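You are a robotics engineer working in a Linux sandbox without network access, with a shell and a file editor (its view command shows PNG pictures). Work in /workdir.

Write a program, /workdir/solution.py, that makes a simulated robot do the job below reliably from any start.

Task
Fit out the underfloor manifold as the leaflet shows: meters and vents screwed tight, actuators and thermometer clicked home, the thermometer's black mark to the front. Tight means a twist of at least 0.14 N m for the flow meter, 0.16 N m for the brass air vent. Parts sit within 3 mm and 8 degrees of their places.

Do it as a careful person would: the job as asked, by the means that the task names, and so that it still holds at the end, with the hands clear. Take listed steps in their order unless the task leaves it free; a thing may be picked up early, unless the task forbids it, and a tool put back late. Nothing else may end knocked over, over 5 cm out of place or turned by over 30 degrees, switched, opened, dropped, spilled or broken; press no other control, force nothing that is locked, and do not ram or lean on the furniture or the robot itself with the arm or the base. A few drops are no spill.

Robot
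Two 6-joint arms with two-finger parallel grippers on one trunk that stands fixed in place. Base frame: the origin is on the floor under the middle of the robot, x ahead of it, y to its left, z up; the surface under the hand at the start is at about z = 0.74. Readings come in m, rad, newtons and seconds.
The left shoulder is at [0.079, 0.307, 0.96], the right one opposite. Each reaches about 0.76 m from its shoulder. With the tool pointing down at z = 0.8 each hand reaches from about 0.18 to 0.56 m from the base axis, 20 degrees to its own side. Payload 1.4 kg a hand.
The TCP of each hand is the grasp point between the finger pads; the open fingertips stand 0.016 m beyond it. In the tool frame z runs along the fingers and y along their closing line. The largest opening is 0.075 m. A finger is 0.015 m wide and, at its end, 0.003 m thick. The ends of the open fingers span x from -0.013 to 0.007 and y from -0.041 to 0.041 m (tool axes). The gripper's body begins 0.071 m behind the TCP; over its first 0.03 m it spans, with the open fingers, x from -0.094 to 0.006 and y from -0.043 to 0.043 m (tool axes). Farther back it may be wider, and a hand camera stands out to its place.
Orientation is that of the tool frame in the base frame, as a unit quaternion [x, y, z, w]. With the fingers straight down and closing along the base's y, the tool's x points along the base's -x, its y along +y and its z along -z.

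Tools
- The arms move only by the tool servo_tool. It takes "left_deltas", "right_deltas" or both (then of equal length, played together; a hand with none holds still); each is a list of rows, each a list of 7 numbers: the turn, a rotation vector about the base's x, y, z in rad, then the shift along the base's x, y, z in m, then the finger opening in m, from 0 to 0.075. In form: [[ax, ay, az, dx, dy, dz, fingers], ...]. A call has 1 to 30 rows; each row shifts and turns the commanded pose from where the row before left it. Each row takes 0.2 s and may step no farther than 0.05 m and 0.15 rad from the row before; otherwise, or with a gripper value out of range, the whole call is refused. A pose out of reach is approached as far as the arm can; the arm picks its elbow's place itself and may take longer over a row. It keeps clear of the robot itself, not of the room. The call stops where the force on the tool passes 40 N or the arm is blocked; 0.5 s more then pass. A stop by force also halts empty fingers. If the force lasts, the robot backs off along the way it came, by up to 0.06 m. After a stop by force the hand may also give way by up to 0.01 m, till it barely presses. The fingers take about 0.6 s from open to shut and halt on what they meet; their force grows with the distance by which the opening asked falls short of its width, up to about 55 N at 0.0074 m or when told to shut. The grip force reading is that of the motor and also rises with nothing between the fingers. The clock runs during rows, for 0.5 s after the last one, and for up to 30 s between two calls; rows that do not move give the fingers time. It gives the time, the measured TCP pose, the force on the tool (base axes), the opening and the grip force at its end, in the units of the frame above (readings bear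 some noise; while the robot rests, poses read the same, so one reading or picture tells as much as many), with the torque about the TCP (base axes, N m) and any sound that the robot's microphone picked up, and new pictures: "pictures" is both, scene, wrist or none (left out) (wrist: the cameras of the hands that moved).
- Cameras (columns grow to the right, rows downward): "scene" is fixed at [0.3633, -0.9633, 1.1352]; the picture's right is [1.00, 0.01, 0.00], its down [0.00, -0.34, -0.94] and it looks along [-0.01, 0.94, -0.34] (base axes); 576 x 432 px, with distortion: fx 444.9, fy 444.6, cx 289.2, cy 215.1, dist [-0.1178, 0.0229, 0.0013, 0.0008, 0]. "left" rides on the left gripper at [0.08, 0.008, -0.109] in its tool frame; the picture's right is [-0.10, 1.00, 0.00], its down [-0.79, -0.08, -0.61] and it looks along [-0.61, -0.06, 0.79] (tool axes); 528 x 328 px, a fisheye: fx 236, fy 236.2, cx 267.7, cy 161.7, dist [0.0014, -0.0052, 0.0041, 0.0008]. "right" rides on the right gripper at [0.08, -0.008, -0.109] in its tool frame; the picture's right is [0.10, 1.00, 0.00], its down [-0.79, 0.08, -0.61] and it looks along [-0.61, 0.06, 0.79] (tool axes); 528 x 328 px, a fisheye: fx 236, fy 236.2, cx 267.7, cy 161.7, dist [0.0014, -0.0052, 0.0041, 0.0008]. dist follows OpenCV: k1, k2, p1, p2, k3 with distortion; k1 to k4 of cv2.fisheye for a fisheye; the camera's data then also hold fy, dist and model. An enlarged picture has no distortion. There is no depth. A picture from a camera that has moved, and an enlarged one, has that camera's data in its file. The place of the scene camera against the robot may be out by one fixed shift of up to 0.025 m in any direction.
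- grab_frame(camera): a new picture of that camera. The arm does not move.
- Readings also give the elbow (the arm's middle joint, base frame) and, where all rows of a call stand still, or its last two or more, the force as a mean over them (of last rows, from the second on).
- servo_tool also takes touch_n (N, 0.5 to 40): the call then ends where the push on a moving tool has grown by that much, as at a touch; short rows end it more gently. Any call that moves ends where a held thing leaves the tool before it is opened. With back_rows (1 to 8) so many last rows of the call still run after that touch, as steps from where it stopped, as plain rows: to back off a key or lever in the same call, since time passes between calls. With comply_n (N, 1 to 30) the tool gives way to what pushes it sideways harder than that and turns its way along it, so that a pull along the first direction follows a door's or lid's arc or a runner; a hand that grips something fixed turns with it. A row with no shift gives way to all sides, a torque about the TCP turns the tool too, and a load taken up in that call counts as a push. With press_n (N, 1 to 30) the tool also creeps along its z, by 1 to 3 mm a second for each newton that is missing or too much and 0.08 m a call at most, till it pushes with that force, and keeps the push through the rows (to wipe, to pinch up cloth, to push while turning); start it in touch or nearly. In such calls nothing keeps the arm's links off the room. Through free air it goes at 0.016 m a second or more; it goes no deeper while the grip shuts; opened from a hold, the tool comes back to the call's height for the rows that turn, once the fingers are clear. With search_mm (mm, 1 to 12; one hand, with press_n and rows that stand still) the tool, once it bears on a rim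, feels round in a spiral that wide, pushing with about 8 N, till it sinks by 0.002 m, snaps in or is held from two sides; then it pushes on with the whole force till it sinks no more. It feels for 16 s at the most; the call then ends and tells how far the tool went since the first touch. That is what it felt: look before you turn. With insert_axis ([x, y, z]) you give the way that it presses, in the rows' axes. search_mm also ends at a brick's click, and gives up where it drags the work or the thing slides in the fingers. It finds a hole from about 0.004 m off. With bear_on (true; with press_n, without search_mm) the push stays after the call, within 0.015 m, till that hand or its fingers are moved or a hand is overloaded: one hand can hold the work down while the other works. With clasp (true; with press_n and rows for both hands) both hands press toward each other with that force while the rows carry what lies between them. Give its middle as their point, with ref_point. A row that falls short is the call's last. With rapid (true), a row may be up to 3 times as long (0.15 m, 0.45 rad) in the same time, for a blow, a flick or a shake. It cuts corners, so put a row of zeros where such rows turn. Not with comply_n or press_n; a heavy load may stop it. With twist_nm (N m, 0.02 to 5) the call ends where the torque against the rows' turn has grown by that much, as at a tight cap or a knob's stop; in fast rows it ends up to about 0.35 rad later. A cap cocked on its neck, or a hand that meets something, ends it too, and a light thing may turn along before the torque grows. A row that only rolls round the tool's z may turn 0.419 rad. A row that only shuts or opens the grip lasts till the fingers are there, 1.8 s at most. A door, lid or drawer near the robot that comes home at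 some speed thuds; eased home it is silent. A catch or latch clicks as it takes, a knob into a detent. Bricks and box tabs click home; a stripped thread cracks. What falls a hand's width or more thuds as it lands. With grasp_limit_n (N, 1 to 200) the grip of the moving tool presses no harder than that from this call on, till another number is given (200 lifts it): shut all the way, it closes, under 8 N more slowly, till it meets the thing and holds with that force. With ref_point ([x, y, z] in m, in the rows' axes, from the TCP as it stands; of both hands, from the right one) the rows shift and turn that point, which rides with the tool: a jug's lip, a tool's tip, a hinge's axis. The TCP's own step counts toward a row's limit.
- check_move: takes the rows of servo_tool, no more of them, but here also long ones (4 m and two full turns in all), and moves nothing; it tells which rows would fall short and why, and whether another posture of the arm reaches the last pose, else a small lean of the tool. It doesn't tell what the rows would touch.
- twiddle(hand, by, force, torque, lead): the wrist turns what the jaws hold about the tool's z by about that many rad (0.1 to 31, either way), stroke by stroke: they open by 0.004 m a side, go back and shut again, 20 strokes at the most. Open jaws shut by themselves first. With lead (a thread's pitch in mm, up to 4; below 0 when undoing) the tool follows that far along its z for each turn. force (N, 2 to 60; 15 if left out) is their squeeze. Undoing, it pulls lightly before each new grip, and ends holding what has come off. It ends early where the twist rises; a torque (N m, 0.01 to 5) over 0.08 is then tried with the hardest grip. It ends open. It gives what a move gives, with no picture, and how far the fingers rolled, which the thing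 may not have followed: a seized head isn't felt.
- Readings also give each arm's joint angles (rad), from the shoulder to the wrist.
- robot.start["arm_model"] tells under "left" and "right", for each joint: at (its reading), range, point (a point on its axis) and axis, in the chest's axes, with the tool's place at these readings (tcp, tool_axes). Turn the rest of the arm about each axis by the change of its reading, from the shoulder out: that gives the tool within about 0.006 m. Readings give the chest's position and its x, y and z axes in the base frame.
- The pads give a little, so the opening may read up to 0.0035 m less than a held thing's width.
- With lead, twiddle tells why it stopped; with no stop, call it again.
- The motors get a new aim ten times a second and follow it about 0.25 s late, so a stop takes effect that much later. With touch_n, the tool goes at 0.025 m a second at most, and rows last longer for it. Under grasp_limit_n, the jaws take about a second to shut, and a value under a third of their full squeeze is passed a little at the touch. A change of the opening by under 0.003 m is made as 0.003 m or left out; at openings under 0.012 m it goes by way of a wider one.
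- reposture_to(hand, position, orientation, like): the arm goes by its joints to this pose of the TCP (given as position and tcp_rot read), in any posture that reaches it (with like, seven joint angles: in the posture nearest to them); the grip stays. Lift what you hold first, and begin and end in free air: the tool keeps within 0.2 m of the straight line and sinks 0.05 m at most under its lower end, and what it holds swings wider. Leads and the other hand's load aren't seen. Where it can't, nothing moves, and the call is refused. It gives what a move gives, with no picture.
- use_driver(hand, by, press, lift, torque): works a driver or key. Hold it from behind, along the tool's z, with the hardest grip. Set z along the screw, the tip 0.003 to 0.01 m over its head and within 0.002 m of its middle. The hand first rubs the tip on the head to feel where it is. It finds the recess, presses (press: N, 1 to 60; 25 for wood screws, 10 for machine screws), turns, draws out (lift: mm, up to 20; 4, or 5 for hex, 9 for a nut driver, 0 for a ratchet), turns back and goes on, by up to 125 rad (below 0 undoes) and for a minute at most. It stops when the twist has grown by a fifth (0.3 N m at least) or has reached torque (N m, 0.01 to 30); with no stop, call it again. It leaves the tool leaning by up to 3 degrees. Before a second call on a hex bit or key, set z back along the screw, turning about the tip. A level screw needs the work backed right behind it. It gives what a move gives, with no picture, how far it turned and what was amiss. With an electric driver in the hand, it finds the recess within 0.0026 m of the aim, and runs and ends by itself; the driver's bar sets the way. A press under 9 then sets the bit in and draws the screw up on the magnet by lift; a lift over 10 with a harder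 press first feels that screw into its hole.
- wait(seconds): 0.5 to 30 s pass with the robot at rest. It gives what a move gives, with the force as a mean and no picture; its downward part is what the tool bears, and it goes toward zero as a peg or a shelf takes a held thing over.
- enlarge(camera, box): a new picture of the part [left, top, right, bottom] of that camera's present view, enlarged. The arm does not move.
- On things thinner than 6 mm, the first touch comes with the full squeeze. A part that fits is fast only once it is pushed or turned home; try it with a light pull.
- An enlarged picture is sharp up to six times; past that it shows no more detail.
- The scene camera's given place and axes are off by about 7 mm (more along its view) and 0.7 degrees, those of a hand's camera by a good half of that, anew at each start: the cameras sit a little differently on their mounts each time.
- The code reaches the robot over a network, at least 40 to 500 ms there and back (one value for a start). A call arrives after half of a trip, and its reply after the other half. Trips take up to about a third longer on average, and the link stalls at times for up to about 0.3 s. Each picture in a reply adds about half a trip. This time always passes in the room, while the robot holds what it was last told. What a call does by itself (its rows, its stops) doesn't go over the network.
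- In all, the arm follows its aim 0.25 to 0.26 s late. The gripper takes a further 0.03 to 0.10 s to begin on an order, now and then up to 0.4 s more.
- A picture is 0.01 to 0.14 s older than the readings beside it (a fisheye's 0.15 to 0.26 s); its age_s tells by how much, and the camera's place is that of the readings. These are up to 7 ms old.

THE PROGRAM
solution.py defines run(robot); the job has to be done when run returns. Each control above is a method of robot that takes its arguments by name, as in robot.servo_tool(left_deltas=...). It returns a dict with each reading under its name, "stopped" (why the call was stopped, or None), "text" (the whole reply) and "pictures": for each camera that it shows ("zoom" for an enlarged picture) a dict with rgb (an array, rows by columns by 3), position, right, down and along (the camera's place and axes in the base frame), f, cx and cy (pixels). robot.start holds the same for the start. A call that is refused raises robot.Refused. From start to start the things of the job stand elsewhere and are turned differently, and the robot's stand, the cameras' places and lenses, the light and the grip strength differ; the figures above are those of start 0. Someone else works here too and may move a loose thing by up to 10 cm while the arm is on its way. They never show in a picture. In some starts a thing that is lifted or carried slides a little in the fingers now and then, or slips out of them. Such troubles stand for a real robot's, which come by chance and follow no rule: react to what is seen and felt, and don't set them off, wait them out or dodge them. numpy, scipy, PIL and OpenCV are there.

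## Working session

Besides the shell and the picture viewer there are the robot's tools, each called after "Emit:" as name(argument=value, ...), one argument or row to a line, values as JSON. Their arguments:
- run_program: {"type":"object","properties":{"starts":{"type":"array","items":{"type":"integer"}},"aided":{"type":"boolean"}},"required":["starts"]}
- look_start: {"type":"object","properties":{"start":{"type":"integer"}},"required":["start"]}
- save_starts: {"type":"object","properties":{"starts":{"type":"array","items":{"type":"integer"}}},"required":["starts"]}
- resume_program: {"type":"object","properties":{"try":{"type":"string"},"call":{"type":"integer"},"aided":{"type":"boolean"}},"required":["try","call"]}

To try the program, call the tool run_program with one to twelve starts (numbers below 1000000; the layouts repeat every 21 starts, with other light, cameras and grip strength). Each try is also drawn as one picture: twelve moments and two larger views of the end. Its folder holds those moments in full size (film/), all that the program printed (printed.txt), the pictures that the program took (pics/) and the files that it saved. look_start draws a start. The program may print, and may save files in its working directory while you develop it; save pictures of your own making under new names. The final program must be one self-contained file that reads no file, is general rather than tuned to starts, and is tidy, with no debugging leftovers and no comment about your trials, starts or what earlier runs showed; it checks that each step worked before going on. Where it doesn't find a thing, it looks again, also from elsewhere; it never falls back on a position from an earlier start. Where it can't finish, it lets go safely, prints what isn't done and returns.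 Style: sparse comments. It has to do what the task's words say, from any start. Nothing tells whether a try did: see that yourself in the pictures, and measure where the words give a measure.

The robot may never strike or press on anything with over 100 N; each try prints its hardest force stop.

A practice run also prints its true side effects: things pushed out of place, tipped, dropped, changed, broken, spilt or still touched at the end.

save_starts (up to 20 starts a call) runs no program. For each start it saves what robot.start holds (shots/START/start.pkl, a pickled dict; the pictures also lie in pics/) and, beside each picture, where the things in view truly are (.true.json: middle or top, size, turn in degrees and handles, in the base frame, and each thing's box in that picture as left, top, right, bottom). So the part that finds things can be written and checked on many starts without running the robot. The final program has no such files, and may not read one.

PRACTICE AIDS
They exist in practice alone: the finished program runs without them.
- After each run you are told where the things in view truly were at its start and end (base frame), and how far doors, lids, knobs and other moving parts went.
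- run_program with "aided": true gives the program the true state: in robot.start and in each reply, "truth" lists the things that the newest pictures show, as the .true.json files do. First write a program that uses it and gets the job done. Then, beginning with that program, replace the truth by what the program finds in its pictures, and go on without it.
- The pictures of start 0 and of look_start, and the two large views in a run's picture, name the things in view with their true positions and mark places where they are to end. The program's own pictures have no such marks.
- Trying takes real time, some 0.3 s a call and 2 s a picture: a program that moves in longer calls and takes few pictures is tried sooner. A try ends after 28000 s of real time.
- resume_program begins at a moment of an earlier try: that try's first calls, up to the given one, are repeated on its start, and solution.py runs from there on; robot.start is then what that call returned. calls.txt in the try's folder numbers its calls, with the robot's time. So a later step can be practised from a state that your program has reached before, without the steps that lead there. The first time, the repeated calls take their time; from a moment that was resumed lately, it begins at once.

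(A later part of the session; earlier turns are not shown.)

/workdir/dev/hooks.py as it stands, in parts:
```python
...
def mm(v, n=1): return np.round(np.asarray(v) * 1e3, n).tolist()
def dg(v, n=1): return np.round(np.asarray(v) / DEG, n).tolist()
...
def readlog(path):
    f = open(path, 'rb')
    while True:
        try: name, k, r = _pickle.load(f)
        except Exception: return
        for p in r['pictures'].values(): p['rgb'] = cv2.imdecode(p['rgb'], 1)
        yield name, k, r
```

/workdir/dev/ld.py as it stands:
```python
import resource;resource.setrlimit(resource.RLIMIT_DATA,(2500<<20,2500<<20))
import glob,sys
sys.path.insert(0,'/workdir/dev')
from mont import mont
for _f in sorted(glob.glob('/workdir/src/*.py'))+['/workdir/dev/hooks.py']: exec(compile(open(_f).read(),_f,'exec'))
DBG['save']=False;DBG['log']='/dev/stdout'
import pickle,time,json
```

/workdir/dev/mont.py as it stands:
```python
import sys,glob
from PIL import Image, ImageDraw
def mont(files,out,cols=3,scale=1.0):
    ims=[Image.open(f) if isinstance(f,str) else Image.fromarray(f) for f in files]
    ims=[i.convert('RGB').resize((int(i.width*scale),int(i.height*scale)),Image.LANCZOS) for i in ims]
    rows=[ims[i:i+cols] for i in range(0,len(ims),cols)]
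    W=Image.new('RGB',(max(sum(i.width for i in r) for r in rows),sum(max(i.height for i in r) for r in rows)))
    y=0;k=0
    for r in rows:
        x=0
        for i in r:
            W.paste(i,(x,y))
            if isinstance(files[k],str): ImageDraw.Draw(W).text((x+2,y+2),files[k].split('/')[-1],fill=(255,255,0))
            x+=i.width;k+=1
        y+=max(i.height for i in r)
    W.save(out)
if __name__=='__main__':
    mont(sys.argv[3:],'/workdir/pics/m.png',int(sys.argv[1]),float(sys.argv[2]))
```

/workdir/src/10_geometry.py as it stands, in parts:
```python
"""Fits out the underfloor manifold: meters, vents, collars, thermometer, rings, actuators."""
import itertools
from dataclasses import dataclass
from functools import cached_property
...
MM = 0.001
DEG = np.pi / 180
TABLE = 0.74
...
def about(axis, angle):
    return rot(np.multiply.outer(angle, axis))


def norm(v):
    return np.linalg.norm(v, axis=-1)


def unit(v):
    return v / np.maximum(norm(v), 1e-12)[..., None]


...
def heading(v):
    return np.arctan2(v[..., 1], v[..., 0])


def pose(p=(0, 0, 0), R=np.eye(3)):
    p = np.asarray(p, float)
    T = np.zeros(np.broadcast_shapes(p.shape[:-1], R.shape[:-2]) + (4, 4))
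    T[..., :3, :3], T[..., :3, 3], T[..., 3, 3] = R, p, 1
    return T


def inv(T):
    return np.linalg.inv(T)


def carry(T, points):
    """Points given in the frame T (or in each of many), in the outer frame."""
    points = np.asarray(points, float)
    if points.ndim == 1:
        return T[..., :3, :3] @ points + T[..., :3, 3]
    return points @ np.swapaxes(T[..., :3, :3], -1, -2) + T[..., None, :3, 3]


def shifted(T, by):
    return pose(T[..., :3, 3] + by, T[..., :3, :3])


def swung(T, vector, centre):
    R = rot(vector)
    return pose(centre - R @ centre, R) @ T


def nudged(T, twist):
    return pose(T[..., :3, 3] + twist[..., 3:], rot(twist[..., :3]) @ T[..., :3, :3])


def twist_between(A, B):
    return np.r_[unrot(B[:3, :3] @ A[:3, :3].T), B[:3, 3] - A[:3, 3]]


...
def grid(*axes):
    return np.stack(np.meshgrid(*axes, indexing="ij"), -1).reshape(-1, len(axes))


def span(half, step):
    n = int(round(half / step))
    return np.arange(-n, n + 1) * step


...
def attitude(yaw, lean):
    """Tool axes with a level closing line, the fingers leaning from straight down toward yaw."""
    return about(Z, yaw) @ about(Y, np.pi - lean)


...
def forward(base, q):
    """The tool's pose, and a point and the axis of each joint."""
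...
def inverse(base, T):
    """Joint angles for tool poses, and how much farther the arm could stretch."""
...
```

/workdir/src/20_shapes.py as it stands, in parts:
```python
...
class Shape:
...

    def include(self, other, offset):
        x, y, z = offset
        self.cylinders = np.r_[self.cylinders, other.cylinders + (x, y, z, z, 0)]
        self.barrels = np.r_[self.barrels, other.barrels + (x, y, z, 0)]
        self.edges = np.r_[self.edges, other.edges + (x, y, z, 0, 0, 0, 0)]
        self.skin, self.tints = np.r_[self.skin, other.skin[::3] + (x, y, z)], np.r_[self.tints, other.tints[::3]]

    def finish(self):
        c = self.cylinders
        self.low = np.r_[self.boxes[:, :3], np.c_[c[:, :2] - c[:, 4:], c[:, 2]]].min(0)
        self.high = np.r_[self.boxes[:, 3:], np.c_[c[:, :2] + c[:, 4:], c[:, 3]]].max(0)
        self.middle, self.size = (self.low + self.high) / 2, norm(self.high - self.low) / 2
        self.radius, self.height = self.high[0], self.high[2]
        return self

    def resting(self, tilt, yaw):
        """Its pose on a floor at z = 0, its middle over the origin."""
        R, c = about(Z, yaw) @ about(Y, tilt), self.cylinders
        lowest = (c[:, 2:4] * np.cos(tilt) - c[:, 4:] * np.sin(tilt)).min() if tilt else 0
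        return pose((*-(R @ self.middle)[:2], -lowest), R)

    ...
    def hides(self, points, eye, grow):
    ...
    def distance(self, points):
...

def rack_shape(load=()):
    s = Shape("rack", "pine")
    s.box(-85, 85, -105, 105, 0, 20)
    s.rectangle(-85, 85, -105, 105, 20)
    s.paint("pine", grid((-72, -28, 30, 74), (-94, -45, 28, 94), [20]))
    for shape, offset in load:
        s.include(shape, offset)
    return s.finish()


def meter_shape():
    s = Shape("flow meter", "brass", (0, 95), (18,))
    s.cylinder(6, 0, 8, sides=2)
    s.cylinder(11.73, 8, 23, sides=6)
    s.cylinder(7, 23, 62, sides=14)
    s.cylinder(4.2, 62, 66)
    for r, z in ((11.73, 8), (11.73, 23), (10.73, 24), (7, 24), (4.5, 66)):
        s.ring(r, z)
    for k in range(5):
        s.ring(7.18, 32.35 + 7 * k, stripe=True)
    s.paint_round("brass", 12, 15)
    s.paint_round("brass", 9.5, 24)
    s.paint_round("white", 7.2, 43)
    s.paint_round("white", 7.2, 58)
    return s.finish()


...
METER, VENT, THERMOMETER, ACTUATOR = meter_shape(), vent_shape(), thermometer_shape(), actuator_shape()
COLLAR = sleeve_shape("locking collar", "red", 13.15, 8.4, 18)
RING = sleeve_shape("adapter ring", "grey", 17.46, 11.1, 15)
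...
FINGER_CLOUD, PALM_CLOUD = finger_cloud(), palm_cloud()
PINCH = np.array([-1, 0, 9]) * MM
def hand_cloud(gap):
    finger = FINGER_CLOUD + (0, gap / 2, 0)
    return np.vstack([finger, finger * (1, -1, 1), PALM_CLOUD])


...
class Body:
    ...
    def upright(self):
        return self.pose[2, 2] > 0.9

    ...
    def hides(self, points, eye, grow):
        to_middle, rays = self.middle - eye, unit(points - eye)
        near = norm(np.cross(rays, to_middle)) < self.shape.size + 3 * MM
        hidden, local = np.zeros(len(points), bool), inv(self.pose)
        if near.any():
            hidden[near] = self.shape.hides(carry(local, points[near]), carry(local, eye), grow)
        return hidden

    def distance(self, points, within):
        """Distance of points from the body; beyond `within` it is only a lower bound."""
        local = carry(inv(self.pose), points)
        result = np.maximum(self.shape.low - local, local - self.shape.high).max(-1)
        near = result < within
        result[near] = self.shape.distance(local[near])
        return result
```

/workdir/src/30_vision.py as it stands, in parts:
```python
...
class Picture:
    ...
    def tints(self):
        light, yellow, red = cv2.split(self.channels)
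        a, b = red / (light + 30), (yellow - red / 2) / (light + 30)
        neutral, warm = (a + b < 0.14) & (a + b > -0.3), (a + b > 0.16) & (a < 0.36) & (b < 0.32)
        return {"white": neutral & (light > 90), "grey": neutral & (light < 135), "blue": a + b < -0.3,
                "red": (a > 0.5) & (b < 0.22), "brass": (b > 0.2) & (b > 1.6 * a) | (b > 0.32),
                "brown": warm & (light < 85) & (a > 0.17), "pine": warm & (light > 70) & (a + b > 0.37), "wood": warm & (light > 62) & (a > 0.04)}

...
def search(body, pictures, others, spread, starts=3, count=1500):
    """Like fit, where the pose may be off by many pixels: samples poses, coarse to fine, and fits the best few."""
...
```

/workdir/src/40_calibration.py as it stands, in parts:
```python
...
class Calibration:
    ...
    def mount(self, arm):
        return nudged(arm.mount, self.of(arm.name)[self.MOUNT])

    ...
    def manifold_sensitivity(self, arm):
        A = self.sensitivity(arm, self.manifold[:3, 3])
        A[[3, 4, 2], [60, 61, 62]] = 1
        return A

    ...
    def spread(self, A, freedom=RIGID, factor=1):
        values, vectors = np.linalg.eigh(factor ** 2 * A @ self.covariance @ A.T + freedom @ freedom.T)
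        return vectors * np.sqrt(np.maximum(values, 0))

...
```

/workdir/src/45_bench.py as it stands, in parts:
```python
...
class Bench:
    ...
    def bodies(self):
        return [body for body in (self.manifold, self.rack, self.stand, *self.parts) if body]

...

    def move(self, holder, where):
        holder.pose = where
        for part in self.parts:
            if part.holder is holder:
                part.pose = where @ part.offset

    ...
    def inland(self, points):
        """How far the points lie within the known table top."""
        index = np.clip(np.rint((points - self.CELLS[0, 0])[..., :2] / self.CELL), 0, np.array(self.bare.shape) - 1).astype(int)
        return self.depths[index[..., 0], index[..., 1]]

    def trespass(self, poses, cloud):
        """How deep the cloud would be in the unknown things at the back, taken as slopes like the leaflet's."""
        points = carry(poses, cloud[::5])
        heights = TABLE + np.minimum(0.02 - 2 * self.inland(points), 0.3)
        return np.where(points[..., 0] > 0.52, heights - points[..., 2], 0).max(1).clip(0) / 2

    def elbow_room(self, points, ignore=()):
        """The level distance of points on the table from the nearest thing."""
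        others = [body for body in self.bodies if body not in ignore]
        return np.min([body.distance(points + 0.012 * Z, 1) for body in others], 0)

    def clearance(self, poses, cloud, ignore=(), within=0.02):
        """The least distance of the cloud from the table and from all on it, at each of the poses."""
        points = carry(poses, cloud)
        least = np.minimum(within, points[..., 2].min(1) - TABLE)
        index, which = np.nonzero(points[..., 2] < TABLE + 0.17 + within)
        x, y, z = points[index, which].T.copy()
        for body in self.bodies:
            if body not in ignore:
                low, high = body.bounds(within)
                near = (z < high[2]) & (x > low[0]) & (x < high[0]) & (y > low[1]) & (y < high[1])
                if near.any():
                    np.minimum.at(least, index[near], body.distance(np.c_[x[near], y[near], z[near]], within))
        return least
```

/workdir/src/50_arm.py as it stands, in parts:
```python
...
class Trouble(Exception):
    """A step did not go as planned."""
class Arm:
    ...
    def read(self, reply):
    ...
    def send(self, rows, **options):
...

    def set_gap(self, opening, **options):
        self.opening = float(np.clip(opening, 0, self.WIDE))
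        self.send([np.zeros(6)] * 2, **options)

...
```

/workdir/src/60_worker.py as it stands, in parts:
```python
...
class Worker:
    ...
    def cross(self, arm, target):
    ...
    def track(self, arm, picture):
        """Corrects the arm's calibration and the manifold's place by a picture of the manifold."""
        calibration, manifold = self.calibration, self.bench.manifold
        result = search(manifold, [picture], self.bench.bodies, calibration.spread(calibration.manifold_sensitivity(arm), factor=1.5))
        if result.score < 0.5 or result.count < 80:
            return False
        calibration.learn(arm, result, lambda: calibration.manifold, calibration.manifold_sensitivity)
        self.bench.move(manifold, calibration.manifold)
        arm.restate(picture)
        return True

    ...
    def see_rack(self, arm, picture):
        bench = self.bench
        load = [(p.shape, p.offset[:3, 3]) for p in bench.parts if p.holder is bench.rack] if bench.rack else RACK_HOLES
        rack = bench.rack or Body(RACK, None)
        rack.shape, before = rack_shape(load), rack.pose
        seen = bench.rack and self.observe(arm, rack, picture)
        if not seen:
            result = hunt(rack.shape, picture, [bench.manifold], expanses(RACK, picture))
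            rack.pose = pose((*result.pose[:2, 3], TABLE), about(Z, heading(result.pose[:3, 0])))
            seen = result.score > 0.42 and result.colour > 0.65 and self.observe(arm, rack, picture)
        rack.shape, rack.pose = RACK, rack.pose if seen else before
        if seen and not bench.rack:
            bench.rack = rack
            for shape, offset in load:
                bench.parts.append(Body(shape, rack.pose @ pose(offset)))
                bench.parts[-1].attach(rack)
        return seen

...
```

```bash
cd /workdir && grep -E "hunt#" runs/010_start3/dev.txt | cut -c1-120; echo; grep -E "hunt#" runs/010_start5/dev.txt | cut -c1-120; for s in 2 3 5 11 12 16; do grep -E "  ! |real time" runs/010_start$s/dev.txt | cut -c1-200; done
```

```text
[5]    hunt#2 manifold s=0.67 c=0.94 n=462 at [469.0, 64.0, 719.0] tilt 4
[8]    hunt#5 locking collar s=0.73 c=1.00 n=90 at [264.0, 200.0, 741.0] tilt 1
[9]    hunt#6 locking collar s=0.69 c=1.00 n=97 at [338.0, 211.0, 742.0] tilt 1
[10]    hunt#7 actuator s=0.68 c=0.88 n=196 at [650.0, -245.0, 760.0] tilt 91
[11]    hunt#8 adapter ring s=0.53 c=0.78 n=40 at [533.0, -37.0, 776.0] tilt 90
[12]    hunt#9 adapter ring s=0.35 c=0.69 n=57 at [453.0, 195.0, 775.0] tilt 91
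[13]    hunt#10 adapter ring s=0.32 c=0.40 n=46 at [551.0, 189.0, 775.0] tilt 90
[14]    hunt#11 adapter ring s=0.46 c=1.00 n=60 at [814.0, -397.0, 758.0] tilt 89
[15]    hunt#12 adapter ring s=0.27 c=0.37 n=122 at [423.0, 24.0, 779.0] tilt 91
[16]    hunt#13 air vent s=0.60 c=1.00 n=131 at [339.0, 381.0, 753.0] tilt 0
[19]    hunt#15 rack s=0.51 c=0.88 n=177 at [366.0, 466.0, 741.0] tilt 1
[20]    hunt#17 locking collar s=0.65 c=1.00 n=97 at [297.0, -90.0, 742.0] tilt 1
[21]    hunt#18 locking collar s=0.68 c=1.00 n=98 at [323.0, 75.0, 740.0] tilt 1
[22]    hunt#19 locking collar s=0.78 c=1.00 n=74 at [268.0, 202.0, 738.0] tilt 0
[23]    hunt#20 locking collar s=0.73 c=1.00 n=93 at [342.0, 213.0, 739.0] tilt 0
[24]    hunt#21 actuator s=0.61 c=0.98 n=191 at [375.0, -246.0, 744.0] tilt 1
[25]    hunt#22 actuator s=0.67 c=0.98 n=196 at [545.0, -193.0, 743.0] tilt 1
[26]    hunt#23 actuator s=0.65 c=0.98 n=195 at [458.0, -196.0, 744.0] tilt 1
[27]    hunt#24 adapter ring s=0.57 c=1.00 n=126 at [580.0, -382.0, 741.0] tilt 0
[28]    hunt#25 adapter ring s=0.52 c=1.00 n=126 at [472.0, -308.0, 743.0] tilt 0
[29]    hunt#26 adapter ring s=0.57 c=0.94 n=126 at [335.0, -28.0, 738.0] tilt 1
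[38]    hunt#30 adapter ring s=0.71 c=0.89 n=77 at [477.0, -312.0, 740.0] tilt 0
[41]    hunt#32 actuator s=0.74 c=0.96 n=171 at [553.0, -195.0, 739.0] tilt 1
[42]    hunt#33 air vent s=0.70 c=1.00 n=109 at [357.0, 378.0, 753.0] tilt 0

[4]    hunt#2 manifold s=0.62 c=1.00 n=432 at [481.0, -12.0, 725.0] tilt 3
[8]    hunt#5 actuator s=0.67 c=0.94 n=196 at [594.0, -255.0, 742.0] tilt 1
[9]    hunt#6 actuator s=0.38 c=0.59 n=183 at [751.0, -192.0, 770.0] tilt 93
[10]    hunt#7 adapter ring s=0.57 c=0.95 n=124 at [693.0, -277.0, 740.0] tilt 0
[11]    hunt#8 adapter ring s=0.46 c=0.75 n=28 at [550.0, -109.0, 776.0] tilt 90
[12]    hunt#9 adapter ring s=0.75 c=0.00 n=11 at [546.0, 117.0, 776.0] tilt 90
[13]    hunt#10 adapter ring s=0.49 c=0.57 n=25 at [450.0, 100.0, 776.0] tilt 90
[14]    hunt#11 adapter ring s=0.47 c=0.85 n=113 at [755.0, -193.0, 755.0] tilt 92
[15]    hunt#12 air vent s=0.72 c=1.00 n=146 at [541.0, 276.0, 754.0] tilt 0
[16]    hunt#13 air vent s=0.40 c=0.64 n=123 at [421.0, 418.0, 753.0] tilt 91
[17]    hunt#14 air vent s=0.33 c=0.81 n=118 at [528.0, 300.0, 755.0] tilt 90
[18]    hunt#15 air vent s=0.32 c=0.81 n=117 at [527.0, 297.0, 757.0] tilt 89
[19]    hunt#16 flow meter s=0.60 c=0.97 n=204 at [445.0, 377.0, 751.0] tilt 1
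[20]    hunt#17 flow meter s=0.63 c=0.81 n=210 at [515.0, 332.0, 752.0] tilt 0
[21]    hunt#18 flow meter s=0.65 c=0.75 n=209 at [515.0, 332.0, 752.0] tilt 0
[22]    hunt#19 flow meter s=0.62 c=0.79 n=213 at [456.0, 319.0, 753.0] tilt 0
[25]    hunt#21 rack s=0.49 c=0.83 n=247 at [531.0, 335.0, 738.0] tilt 0
[26]    hunt#23 locking collar s=0.70 c=1.00 n=95 at [300.0, 116.0, 739.0] tilt 0
[27]    hunt#24 locking collar s=0.67 c=1.00 n=98 at [357.0, 69.0, 739.0] tilt 1
[28]    hunt#25 locking collar s=0.66 c=1.00 n=98 at [323.0, -61.0, 741.0] tilt 1
[29]    hunt#26 actuator s=0.62 c=0.96 n=196 at [464.0, -364.0, 744.0] tilt 1
[30]    hunt#27 actuator s=0.68 c=0.98 n=143 at [524.0, -271.0, 761.0] tilt 93
[31]    hunt#28 actuator s=0.68 c=0.97 n=176 at [581.0, -362.0, 762.0] tilt 91
[32]    hunt#29 adapter ring s=0.56 c=0.95 n=125 at [523.0, -418.0, 740.0] tilt 1
[33]    hunt#30 adapter ring s=0.33 c=0.72 n=71 at [433.0, -122.0, 774.0] tilt 90
[34]    hunt#31 adapter ring s=0.26 c=0.75 n=105 at [769.0, -143.0, 759.0] tilt 89
[38]    hunt#33 locking collar s=0.78 c=1.00 n=84 at [358.0, 71.0, 736.0] tilt 0
[39]    hunt#34 adapter ring s=0.54 c=0.89 n=125 at [371.0, -316.0, 739.0] tilt 1
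[43]    hunt#36 locking collar s=0.78 c=1.00 n=81 at [652.0, 78.0, 738.0] tilt 0
[72] real time 162 cpu 42 mem 178
[42] real time 106 cpu 28 mem 173
[54] real time 136 cpu 34 mem 167
[53] real time 124 cpu 34 mem 174
[41] real time 108 cpu 26 mem 178
[59] real time 146 cpu 35 mem 175
```

```bash
cd /workdir && python dev/mont.py 3 0.8 runs/010_start3/dbg/0002.jpg runs/010_start3/dbg/0011.jpg runs/010_start3/dbg/0008.jpg runs/010_start5/dbg/0002.jpg runs/010_start5/dbg/0011.jpg runs/010_start5/dbg/0036.jpg
```

```text
(no output)
```

View /workdir/pics/m.png

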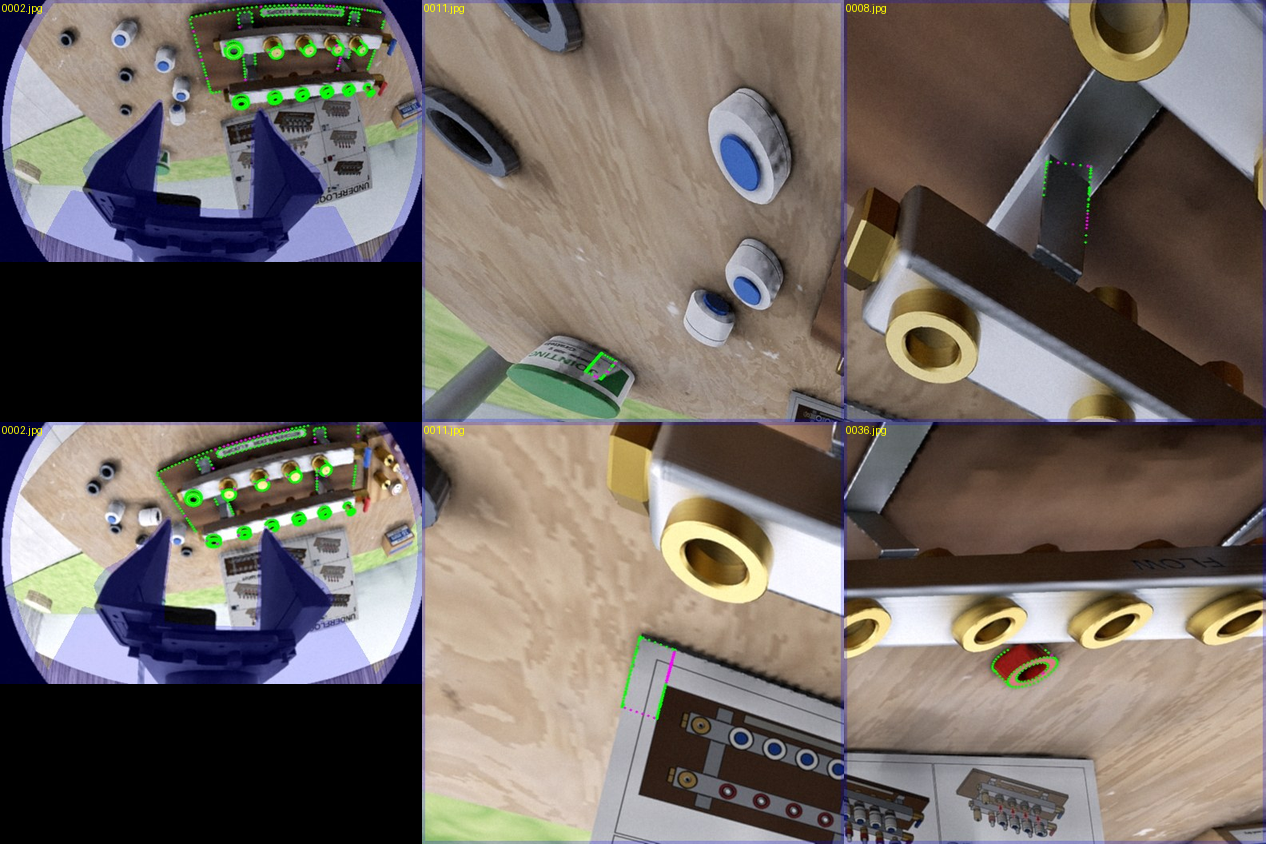

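```bash
cd /workdir && sed -n 30,101p dev/x0.py | cut -c1-260; ls runs
```

```text
        f=search(arm.held,[p],[b for b in self.bodies()],leeway((1,3,3*(arm.held.shape is THERMOMETER)),(2,.5,2),arm.tool[:3,:3]))
        if f.score>.4: arm.grip=inv(arm.tool)@f.pose;arm.locate()
        dlog('grip',mm(arm.grip[:3,3]),dg(arm.grip[:2,2]))
    def clearance(self,poses,cloud,ignore=(),within=.02):
        points=carry(poses,cloud);flat=points.reshape(-1,3);low,high=flat.min(0),flat.max(0)
        d=np.full(len(flat),within)
        for b in self.bodies():
            if b not in ignore and norm(b.middle-np.clip(b.middle,low,high))<b.shape.size+within: d=np.minimum(d,b.distance(flat,within))
        return d.reshape(points.shape[:-1]).min(-1)
    def travel(self,arm,T):
        cloud=hand_cloud(max(arm.gap,arm.opening))
        if arm.held: cloud=np.r_[cloud,carry(arm.grip,arm.held.shape.edges[:,:3])]
        A=arm.goal
        for z in (.84,.88,.92,.95,.98,1.01):
            path=arm.sweep([A,arm.aloft(A,z),arm.aloft(T,z),T]);c=self.clearance(path,cloud,[arm.held])
            if c.min()>min(.015,c[0]-.001,c[-1]-.001): break
        dlog('travel',z,len(path),mm(c.min()));assert arm.follow(path)
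    def tour(self,arm):
        M=self.cal.manifold[:3,3];s=arm.side
        for i,(dx,dy,z,yaw,lean) in enumerate(((-.1,.15,1.0,-10,20),(-.1,.03,.95,50,25),(-.12,.1,.93,-40,15))):
            p=M+(dx,dy*s,0);p[2]=z
            T=pose(p,attitude(heading(p-arm.base)+yaw*s*DEG,lean*DEG))
            while arm.room(T)<.02: T[:2,3]-=.01*unit((p-arm.base)[:2])
            self.travel(arm,T)
            if i==0: self.fingers(arm)
            self.track(arm,arm.look())
    def grasp_pose(self,arm,P,yaw,lean,h):
        R=attitude(yaw,lean);return pose(P[:3,3]+Z*h-R@(-.001,0,.009),R)
    def pick(self,arm,part,yaw,lean,h,**k):
        arm.opening=2*part.shape.radius+.022
        self.travel(arm,shifted(self.grasp_pose(arm,part.pose,yaw,lean,h),Z*(part.shape.height-h+.025)))
        self.observe(arm,part,arm.zoom(part.middle,.06),leeway((.2,.2,5*(part.shape is THERMOMETER)),(6,6,.7)))
        T=self.grasp_pose(arm,part.pose,yaw,lean,h);arm.move(shifted(T,Z*.02),.015);arm.move(T,.007);arm.settle(T,.8*MM)
        arm.set_gap(0,**k);arm.held,arm.grip=part,inv(arm.tool)@part.pose;arm.grip[1,3]=0
        self.st(arm,'picked');arm.move(shifted(arm.goal,Z*.04),.01)
    def st(self,arm,tag,seat=None):
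        d=twist_between(arm.aim,arm.reading)
        dlog(tag,'t=%.1f'%arm.reply['time_s'],'lag',mm(d[3:]),dg(d[:3]),'F',arm.force.tolist(),'T',arm.torque.tolist(),'gap',mm(arm.gap),arm.reply[arm.name+'_finger_force'],'q6',dg(arm.q[5]),
             *(('part',mm(arm.held.pose[:3,3]-carry(self.cal.manifold,seat)),dg(arm.held.pose[:2,2])) if seat is not None and arm.held else ()))
    def over(self,arm,seat,up):
        P=arm.held.pose;T=swung(arm.tool,np.cross(P[:3,2],Z),P[:3,3])
        return shifted(T,carry(self.cal.manifold,seat)+Z*up-P[:3,3])
    def see(self,arm,seat):
        p=arm.zoom(carry(self.cal.manifold,seat)+Z*.01,.07);self.track(arm,p);self.inhand(arm,p);self.st(arm,'seen',seat)
    def align(self,arm,seat,yaw,lean,h):
        T=self.grasp_pose(arm,pose(carry(self.cal.manifold,seat)),yaw,lean,h);dlog('room',arm.room(T))
        self.travel(arm,shifted(T,Z*.02));self.see(arm,seat)
        arm.settle(self.over(arm,seat,.004));self.see(arm,seat);arm.settle(self.over(arm,seat,.003),.4*MM);self.st(arm,'aligned',seat)
    def scene(self,P,half=.05):
        d=self.robot.start['pictures']['scene'];C=camera_pose(d);p=carry(inv(C),P);u=p[:2]/p[2];u=u*(1+d['dist'][0]*(u@u))*d['f']+(d['cx'],d['cy']);s=half*d['f']/norm(p)
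        try: self.robot.enlarge(camera='scene',box=[int(x) for x in (max(0,u[0]-s*4/3),max(0,u[1]-s),min(576,u[0]+s*4/3),min(432,u[1]+s))])
        except Exception as e: dlog(e)
    def truth(self,name,near):
        r=self.robot.grab_frame(camera='scene')
        L=[t for t in r['truth'] if name in t['name']]
        if L:
            t=min(L,key=lambda t:norm(t['centre']-near));dlog('TRUTH',[v for k,v in t.items() if k not in('box','size','name')],[(t['centre'],t['yaw']) for t in r['truth'][:1]])
    def put(self,arm,seat,n=5):
        for i in range(n):
            arm.send([np.r_[0,0,0,0,0,-.001]]*2+[np.zeros(6)]*2);self.st(arm,'down',seat)
    def plan(self,arm,seat,h,leans,part,gap,stroke=True):
        S=pose(carry(self.cal.manifold,seat));best=None
        for lean in leans:
            yaws=heading(S[:3,3]-arm.base)+span(110,5)*DEG
            T=np.array([self.grasp_pose(arm,S,y,lean*DEG,h) for y in yaws])
            c=self.clearance(T,hand_cloud(gap),[part])
            ok=(arm.room(T)>.006)&(arm.room(shifted(T,Z*.03))>.005)&(c>.003)
            dlog(lean,''.join('#' if o else '.' for o in ok))
            for k,g in itertools.groupby(range(len(ok)),lambda i:ok[i]):
                g=list(g)
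                if k and (best is None or len(g)>best[0]): best=(len(g),yaws[g[0]],yaws[g[-1]],lean*DEG)
        return best[1:]
002_start4
003_start4
004_start0
005_start0
006_start17
006_start8
007_start18
008_start18
008_start6
009_start0
009_start1
009_start10
009_start13
009_start15
009_start17
009_start18
009_start4
009_start6
009_start7
009_start8
009_start9
010_start11
010_start12
010_start16
010_start2
010_start3
010_start5
```

```bash
cd /workdir && cat > dev/t.py <<'EOF'
exec(open('/workdir/dev/ld.py').read())
for run_ in ('runs/008_start18','runs/008_start6','runs/007_start18','runs/010_start3'):
  for name,side in (('left',1),('right',-1)):
    base=np.array([.06,.3*side,.96]);rows=[];aim=None
    for n,k,r in readlog(run_+'/log.pkl'):
        if n=='note' or name+'_joint angles' not in r or n in('enlarge','grab_frame'): continue
        a=r[name+'_joint angles'];q=np.array([-side*a[0],a[1],a[3],a[4],side*(a[5]-np.pi/2),-side*a[6]])
        T,P,A=forward(base,q);rd=pose(r[name+'_position'],T[:3,:3])
        if n=='servo_tool' and name+'_deltas' not in k: continue
        if n!='servo_tool' or r['stopped'] or 'out of reach' in r['text'] or len(k)>1 and 'grasp_limit_n' not in k: aim=rd;continue
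        for row in k[name+'_deltas']: aim=nudged(aim,np.array(row[:6]))
        F=np.array(r[name+'_contact_force']);M=np.array(r[name+'_torque'])
        tau=A@M+np.cross(A,T[:3,3]-P)@F
        rows.append(np.r_[q-inverse(base,aim)[0],tau,twist_between(aim,rd)[3:]])
    rows=np.array(rows)
    if len(rows)<8: continue
    print(run_,name,len(rows))
    print('  K',[round(np.polyfit(rows[:,j],rows[:,6+j],1)[0],1) for j in range(6)],'corr',[round(np.corrcoef(rows[:,j],rows[:,6+j])[0,1],2) for j in range(6)],'dq sd',dg(rows[:,:6].std(0),2),'tau sd',rows[:,6:12].std(0).round(2),'lag',mm(rows[:,12:].mean(0)),mm(rows[:,12:].std(0)))
EOF
timeout 300 python dev/t.py
```

```text
runs/008_start18 left 159
  K [np.float64(8.1), np.float64(11.6), np.float64(-5.4), np.float64(4.2), np.float64(0.4), np.float64(0.7)] corr [np.float64(0.07), np.float64(0.44), np.float64(-0.33), np.float64(0.3), np.float64(0.03), np.float64(0.32)] dq sd [0.15, 1.48, 2.87, 2.17, 0.45, 2.59] tau sd [0.31 0.68 0.82 0.54 0.1  0.1 ] lag [-0.9, -0.4, -0.2] [1.5, 0.9, 1.5]
runs/008_start6 left 11
  K [np.float64(-80.5), np.float64(8.1), np.float64(69.3), np.float64(-8.0), np.float64(11.0), np.float64(0.4)] corr [np.float64(-0.73), np.float64(0.12), np.float64(0.71), np.float64(-0.28), np.float64(0.88), np.float64(0.26)] dq sd [0.1, 0.26, 0.24, 0.47, 0.56, 0.77] tau sd [0.2  0.31 0.4  0.23 0.12 0.02] lag [-2.1, -0.3, -0.8] [1.1, 1.5, 0.8]
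runs/007_start18 left 46
  K [np.float64(-2.5), np.float64(14.6), np.float64(15.5), np.float64(-6.2), np.float64(-0.5), np.float64(1.3)] corr [np.float64(-0.01), np.float64(0.17), np.float64(0.14), np.float64(-0.2), np.float64(-0.06), np.float64(0.23)] dq sd [0.1, 0.35, 0.33, 0.83, 0.8, 0.6] tau sd [0.29 0.51 0.62 0.46 0.11 0.06] lag [-1.8, 1.0, 0.1] [1.9, 2.1, 1.9]
```

```bash
cd /workdir && cp -r src src_v0 && python - <<'EOF'
import re
def sub(f,a,b,n=1):
    s=open(f).read(); assert s.count(a)>=1,(f,a); open(f,'w').write(s.replace(a,b) if n==0 else s.replace(a,b,n))
sub('src/10_geometry.py','import itertools\n','import copy\nimport itertools\n')
f='src/20_shapes.py'
s=open(f).read()
a=s.index('    def include(self');b=s.index('    def finish(self')
s=s[:a]+'''    def laden(self, load):
        """A copy that takes in other shapes at their offsets."""
        s = copy.copy(self)
        for other, (x, y, z) in load:
            s.cylinders = np.r_[s.cylinders, other.cylinders + (x, y, z, z, 0)]
            s.barrels = np.r_[s.barrels, other.barrels + (x, y, z, 0)]
            s.edges = np.r_[s.edges, other.edges + (x, y, z, 0, 0, 0, 0)]
            s.skin, s.tints = np.r_[s.skin, other.skin[::3] + (x, y, z)], np.r_[s.tints, other.tints[::3]]
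        return s.finish()

'''+s[b:]
s=s.replace('def rack_shape(load=()):','def rack_shape():').replace('''    for shape, offset in load:
        s.include(shape, offset)
''','').replace('(0, 95), (18,))','(0, 95), (20,))')
open(f,'w').write(s)
f='src/45_bench.py'
sub(f,'''    def move(self, holder, where):''','''    def assembly(self, holder):
        """The holder as one body with the parts that sit fast in it, and all other bodies."""
        load = [p for p in self.parts if p.holder is holder and p.shape not in (COLLAR, RING)]
        shape = holder.shape.laden([(p.shape, p.offset[:3, 3]) for p in load])
        return Body(shape, holder.pose), [body for body in self.bodies if body is not holder and body not in load]

    def move(self, holder, where):''')
sub(f,'''        """The least distance of the cloud from the table and from all on it, at each of the poses."""
        points = carry(poses, cloud)
        least = np.minimum(within, points[..., 2].min(1) - TABLE)
''','''        """The least distance of the cloud from all things at each of the poses; that from the table counts threefold."""
        if len(poses) > 150:
            return np.concatenate([self.clearance(half, cloud, ignore, within) for half in np.array_split(poses, 2)])
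        points = carry(poses, cloud)
        least = np.minimum(within, 3 * (points[..., 2].min(1) - TABLE))
''')
f='src/50_arm.py'
sub(f,'''    def set_gap(self''','''    def feel(self, target, step, lead):
        """Steers toward the target in short steps, until there or held back by `lead`. Returns the way that is left."""
        way = unit(target[:3, 3] - self.tool[:3, 3])
        for _ in range(50):
            off = twist_between(self.tool, target)
            left = off[3:] @ way
            if left < 0.15 * step or (self.aim - self.reading)[:3, 3] @ way > lead:
                break
            row = 0.5 * off + np.r_[0, 0, 0, way * (min(left + 0.1 * step, step) - 0.5 * left)]
            if not self.send([row / 2, row / 2]):
                break
        return (target - self.tool)[:3, 3] @ way

    def set_gap(self''')
f='src/60_worker.py'
sub(f,'''        calibration, manifold = self.calibration, self.bench.manifold
        result = search(manifold, [picture], self.bench.bodies, calibration.spread(calibration.manifold_sensitivity(arm), factor=1.5))
''','''        calibration, (whole, others) = self.calibration, self.bench.assembly(self.bench.manifold)
        result = search(whole, [picture], others, calibration.spread(calibration.manifold_sensitivity(arm), factor=1.5))
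''')
sub(f,'self.bench.move(manifold, calibration.manifold)','self.bench.move(self.bench.manifold, calibration.manifold)')
sub(f,'rack_shape(load)','RACK.laden(load)')
EOF
cat > src/65_planner.py <<'EOF'


# ---------------------------------------------------------------- choosing grips and routes

SPINS = pose(R=about(Z, np.arange(24) * 15 * DEG))
PLAY = 14 * MM


def pinching(point, R):
    return pose(point - R @ PINCH, R)


def grips(shape):
    """Pairs of the width between the fingers and the tool's poses in the part's frame."""
    R = attitude(0, np.arange(-135, 136, 7.5) * DEG)
    found = [(2 * shape.radius, np.vstack([pinching(Z * height, R) for height in shape.holds]))]
    if shape is ACTUATOR:
        found.append((shape.height, pinching(shape.middle + 4 * MM * Y, about(X, np.array([-90]) * DEG))))
    return found


def likenesses(shape, poses):
    """The poses in which a round part looks the same as in the given ones."""
    turns = SPINS
    if shape in (COLLAR, RING) and poses[0, 2, 2] < 0.5:
        turns = np.r_[SPINS, swung(SPINS, np.pi * X, shape.middle)]
    return (poses[:, None] @ turns).reshape(-1, 4, 4)


@dataclass
class Place:
    """The poses in which a part may be left somewhere, and how far it has to move straight up to come free."""
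    poses: np.ndarray
    lift: float = 10 * MM
    departure: "Place" = None
    remaining: float = 0.0


class Planner:
    REGRIP = 4

    def __init__(self, bench, arms):
        self.bench, self.arms = bench, arms

    def awkwardness(self, arm, tools, gap, lift=0, part=None, focus=None):
        """A cost for each tool pose, infinite where it is out of reach or too near to something."""
        flat, costs, cloud = tools.reshape(-1, 4, 4), np.full(tools.shape[:-2], np.inf), hand_cloud(gap)
        index = np.flatnonzero((flat[:, 2, 2] < -0.2) & (np.abs(flat[:, 2, 1]) < 0.45))
        if len(index):
            joints, room = arm.calibration.joints(arm, flat[index])
            room = np.minimum(room, arm.room(shifted(flat[index], Z * lift)))
            index, joints, room = (values[room > 2 * MM] for values in (index, joints, room))
        if not len(index):
            return costs
        poses = flat[index]
        clear = np.minimum(*(self.bench.clearance(shifted(poses, Z * up), cloud, [part], 0.015) for up in (0, 0.025)))
        cost = (np.interp(room / MM, (2, 6, 15), (5, 1, 0)) + np.interp(clear / MM, (1.5, 4, 8, 15), (6, 1.5, 0.5, 0))
                + 100 * self.bench.trespass(poses, cloud) + 8 * poses[:, 2, 1] ** 2 + 0.15 * norm(joints[:, 4:]) ** 2
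                + (poses[:, 2, 0] + 0.25) ** 2)
        if focus is not None:
            eyes = carry(poses, arm.mount[:3, 3]) + Z * lift
            cost += 1.5 * np.any([body.hides(eyes, focus, 0) for body in self.bench.bodies if body is not part], 0)
        costs.flat[index] = np.where(clear > 1.5 * MM, cost, np.inf)
        return costs

    def options(self, arm, part, place):
        """For each grip on the part at this place: the least cost, the tool's pose that has it, and the width."""
        found, focus = [], place.poses[0, :3, 3] + Z * place.lift
        for width, holds in grips(part.shape):
            tools = place.poses[:, None] @ holds
            costs = self.awkwardness(arm, tools, width + PLAY, place.lift, part, focus) + self.wobble(place)[:, None]
            found.append((costs.min(0), tools[costs.argmin(0), np.arange(len(holds))], np.full(len(holds), width)))
        return [np.concatenate(column) for column in zip(*found)]

    @staticmethod
    def wobble(place):
        upness = place.poses[:, 2, 2]
        return np.where(upness > 0.9, 25 * (1 - upness), 0)

    def costs(self, part, place):
        return np.array([self.options(arm, part, place)[0] for arm in self.arms])

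    def source(self, part):
        return Place(likenesses(part.shape, part.pose[None]), (25 if part.holder else 10) * MM)

    def spots(self, part, shunned=()):
        """A few free spots on the table, handy for one arm or for both."""
        bench, found = self.bench, []
        cells = bench.CELLS[::3, ::3].reshape(-1, 3)
        cells = cells[bench.inland(cells) > 0.04]
        room = np.min([bench.elbow_room(cells, [part])] + [body.distance(cells + 0.012 * Z, 1) for body in shunned], 0)
        ease = np.minimum(room, 0.09) + 0.5 * np.minimum(bench.inland(cells), 0.08) - 0.03 * norm(cells - part.middle)
        strains = [np.abs(norm((cells - arm.base)[:, :2]) - 0.33).clip(0.03) for arm in self.arms]
        for strain in 2 * strains + [np.maximum(*strains)]:
            merit = np.where(room > 0.04, ease - 0.3 * strain, -np.inf)
            if np.isfinite(merit).any():
                found.append(cells[np.argmax(merit)])
                room[norm(cells - found[-1]) < 0.06] = 0
        return found

    def stands(self, part, spots):
        """Places to stand the part up; it may be let go a little tilted and then rocks upright."""
        shape = part.shape
        rests = np.array([shape.resting(0, 0)] + [shape.resting(20 * DEG, yaw) for yaw in np.arange(0, 360, 30) * DEG])
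        poses = likenesses(shape, rests)
        return [Place(shifted(poses, spot), departure=Place(shifted(poses[:len(SPINS)], spot))) for spot in spots]

    def stopovers(self, part):
        shape, spots = part.shape, self.spots(part)
        stops = self.stands(part, spots) if shape in (COLLAR, RING, ACTUATOR) else []
        if not part.upright:
            for spot, yaw in itertools.product(sorted(spots, key=lambda s: norm(s - part.middle))[:2], np.arange(0, 360, 45) * DEG):
                stops.append(Place(likenesses(shape, shifted(shape.resting(shape.tilts[1], yaw), spot)[None])))
        return stops

    def route(self, part, goals):
        """The arm to pick the part up, the further cost for each grip, and the places where it may go next."""
        start, places = self.costs(part, self.source(part)), list(goals)
        onward = np.min([self.costs(part, goal) for goal in goals] + [np.inf + start], 0)
        if (start + onward).min() > start.min() + onward.min() + self.REGRIP + 1 or np.isinf(onward.min()):
            stops = self.stopovers(part)
            arrive = [self.costs(part, stop) for stop in stops]
            depart = [self.costs(part, stop.departure) if stop.departure else costs for stop, costs in zip(stops, arrive)]
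            for stop, arriving, departing in 3 * list(zip(stops, arrive, depart)):
                stop.remaining = self.REGRIP + (departing + onward).min()
                onward = np.minimum(onward, arriving + stop.remaining)
            places += stops
        if np.isinf(start + onward).all():
            raise Trouble(f"there is no way to get at the {part.shape.name}")
        which = (start + onward).min(1).argmin()
        return self.arms[which], onward[which], places

    def destination(self, arm, places):
        """The best of the places for the part as it is held, and the tool's pose there."""
        choices = []
        for place in places:
            tools = place.poses @ inv(arm.grip)
            costs = self.wobble(place) + place.remaining + self.awkwardness(
                arm, tools, arm.gap + 0.6 * PLAY, place.lift, arm.held, place.poses[0, :3, 3] + Z * place.lift)
            choices.append((costs.min(), place, tools[costs.argmin()]))
        cost, place, tool = min(choices, key=lambda choice: choice[0], default=(np.inf, None, None))
        if np.isinf(cost):
            raise Trouble(f"the {arm.held.shape.name} sits awkwardly in the fingers")
        return place, tool

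    def stroke(self, part):
        """The arm and the tool's poses for the longest clockwise turn of an upright part."""
        point, best = carry(part.pose, Z * part.shape.holds[0]), (0, None, None)
        for arm, lean in itertools.product(self.arms, np.arange(0, 50, 5) * DEG):
            tools = pinching(point, attitude(heading(point - arm.base) - span(120, 5) * DEG, lean))
            clear = self.bench.clearance(tools, hand_cloud(2 * part.shape.radius + PLAY), [part, self.bench.manifold])
            free = (arm.room(tools) > 7 * MM) & (arm.room(shifted(tools, 0.04 * Z)) > 4 * MM) & (clear > 6 * MM)
            free &= self.bench.clearance(tools, PALM_CLOUD, [part]) > 6 * MM
            free &= self.bench.trespass(tools, arm.cloud) < 5 * MM
            bounds = np.flatnonzero(np.diff(np.r_[False, free, False]))
            for first, last in bounds.reshape(-1, 2):
                if last - first - 8 * lean > best[0]:
                    best = last - first - 8 * lean, arm, tools[first:last]
        if not best[1]:
            raise Trouble(f"there is no room to turn the {part.shape.name}")
        return best[1:]

    def handle(self, point, gap, shift=np.zeros(3), part=None):
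        """The cost, the arm and the tool's pose for taking hold at a point and shifting it."""
        tools = pinching(point, attitude(*grid(np.arange(0, 360, 15) * DEG, np.arange(0, 55, 5) * DEG).T))
        costs = np.array([self.awkwardness(arm, tools, gap, 0.03, part)
                          + np.interp(arm.room(shifted(tools, shift)), (0, 0.02), (20, 0)) for arm in self.arms])
        which, best = np.unravel_index(costs.argmin(), costs.shape)
        return costs.min(), self.arms[which], tools[best]
EOF
```

```text
(no output)
```

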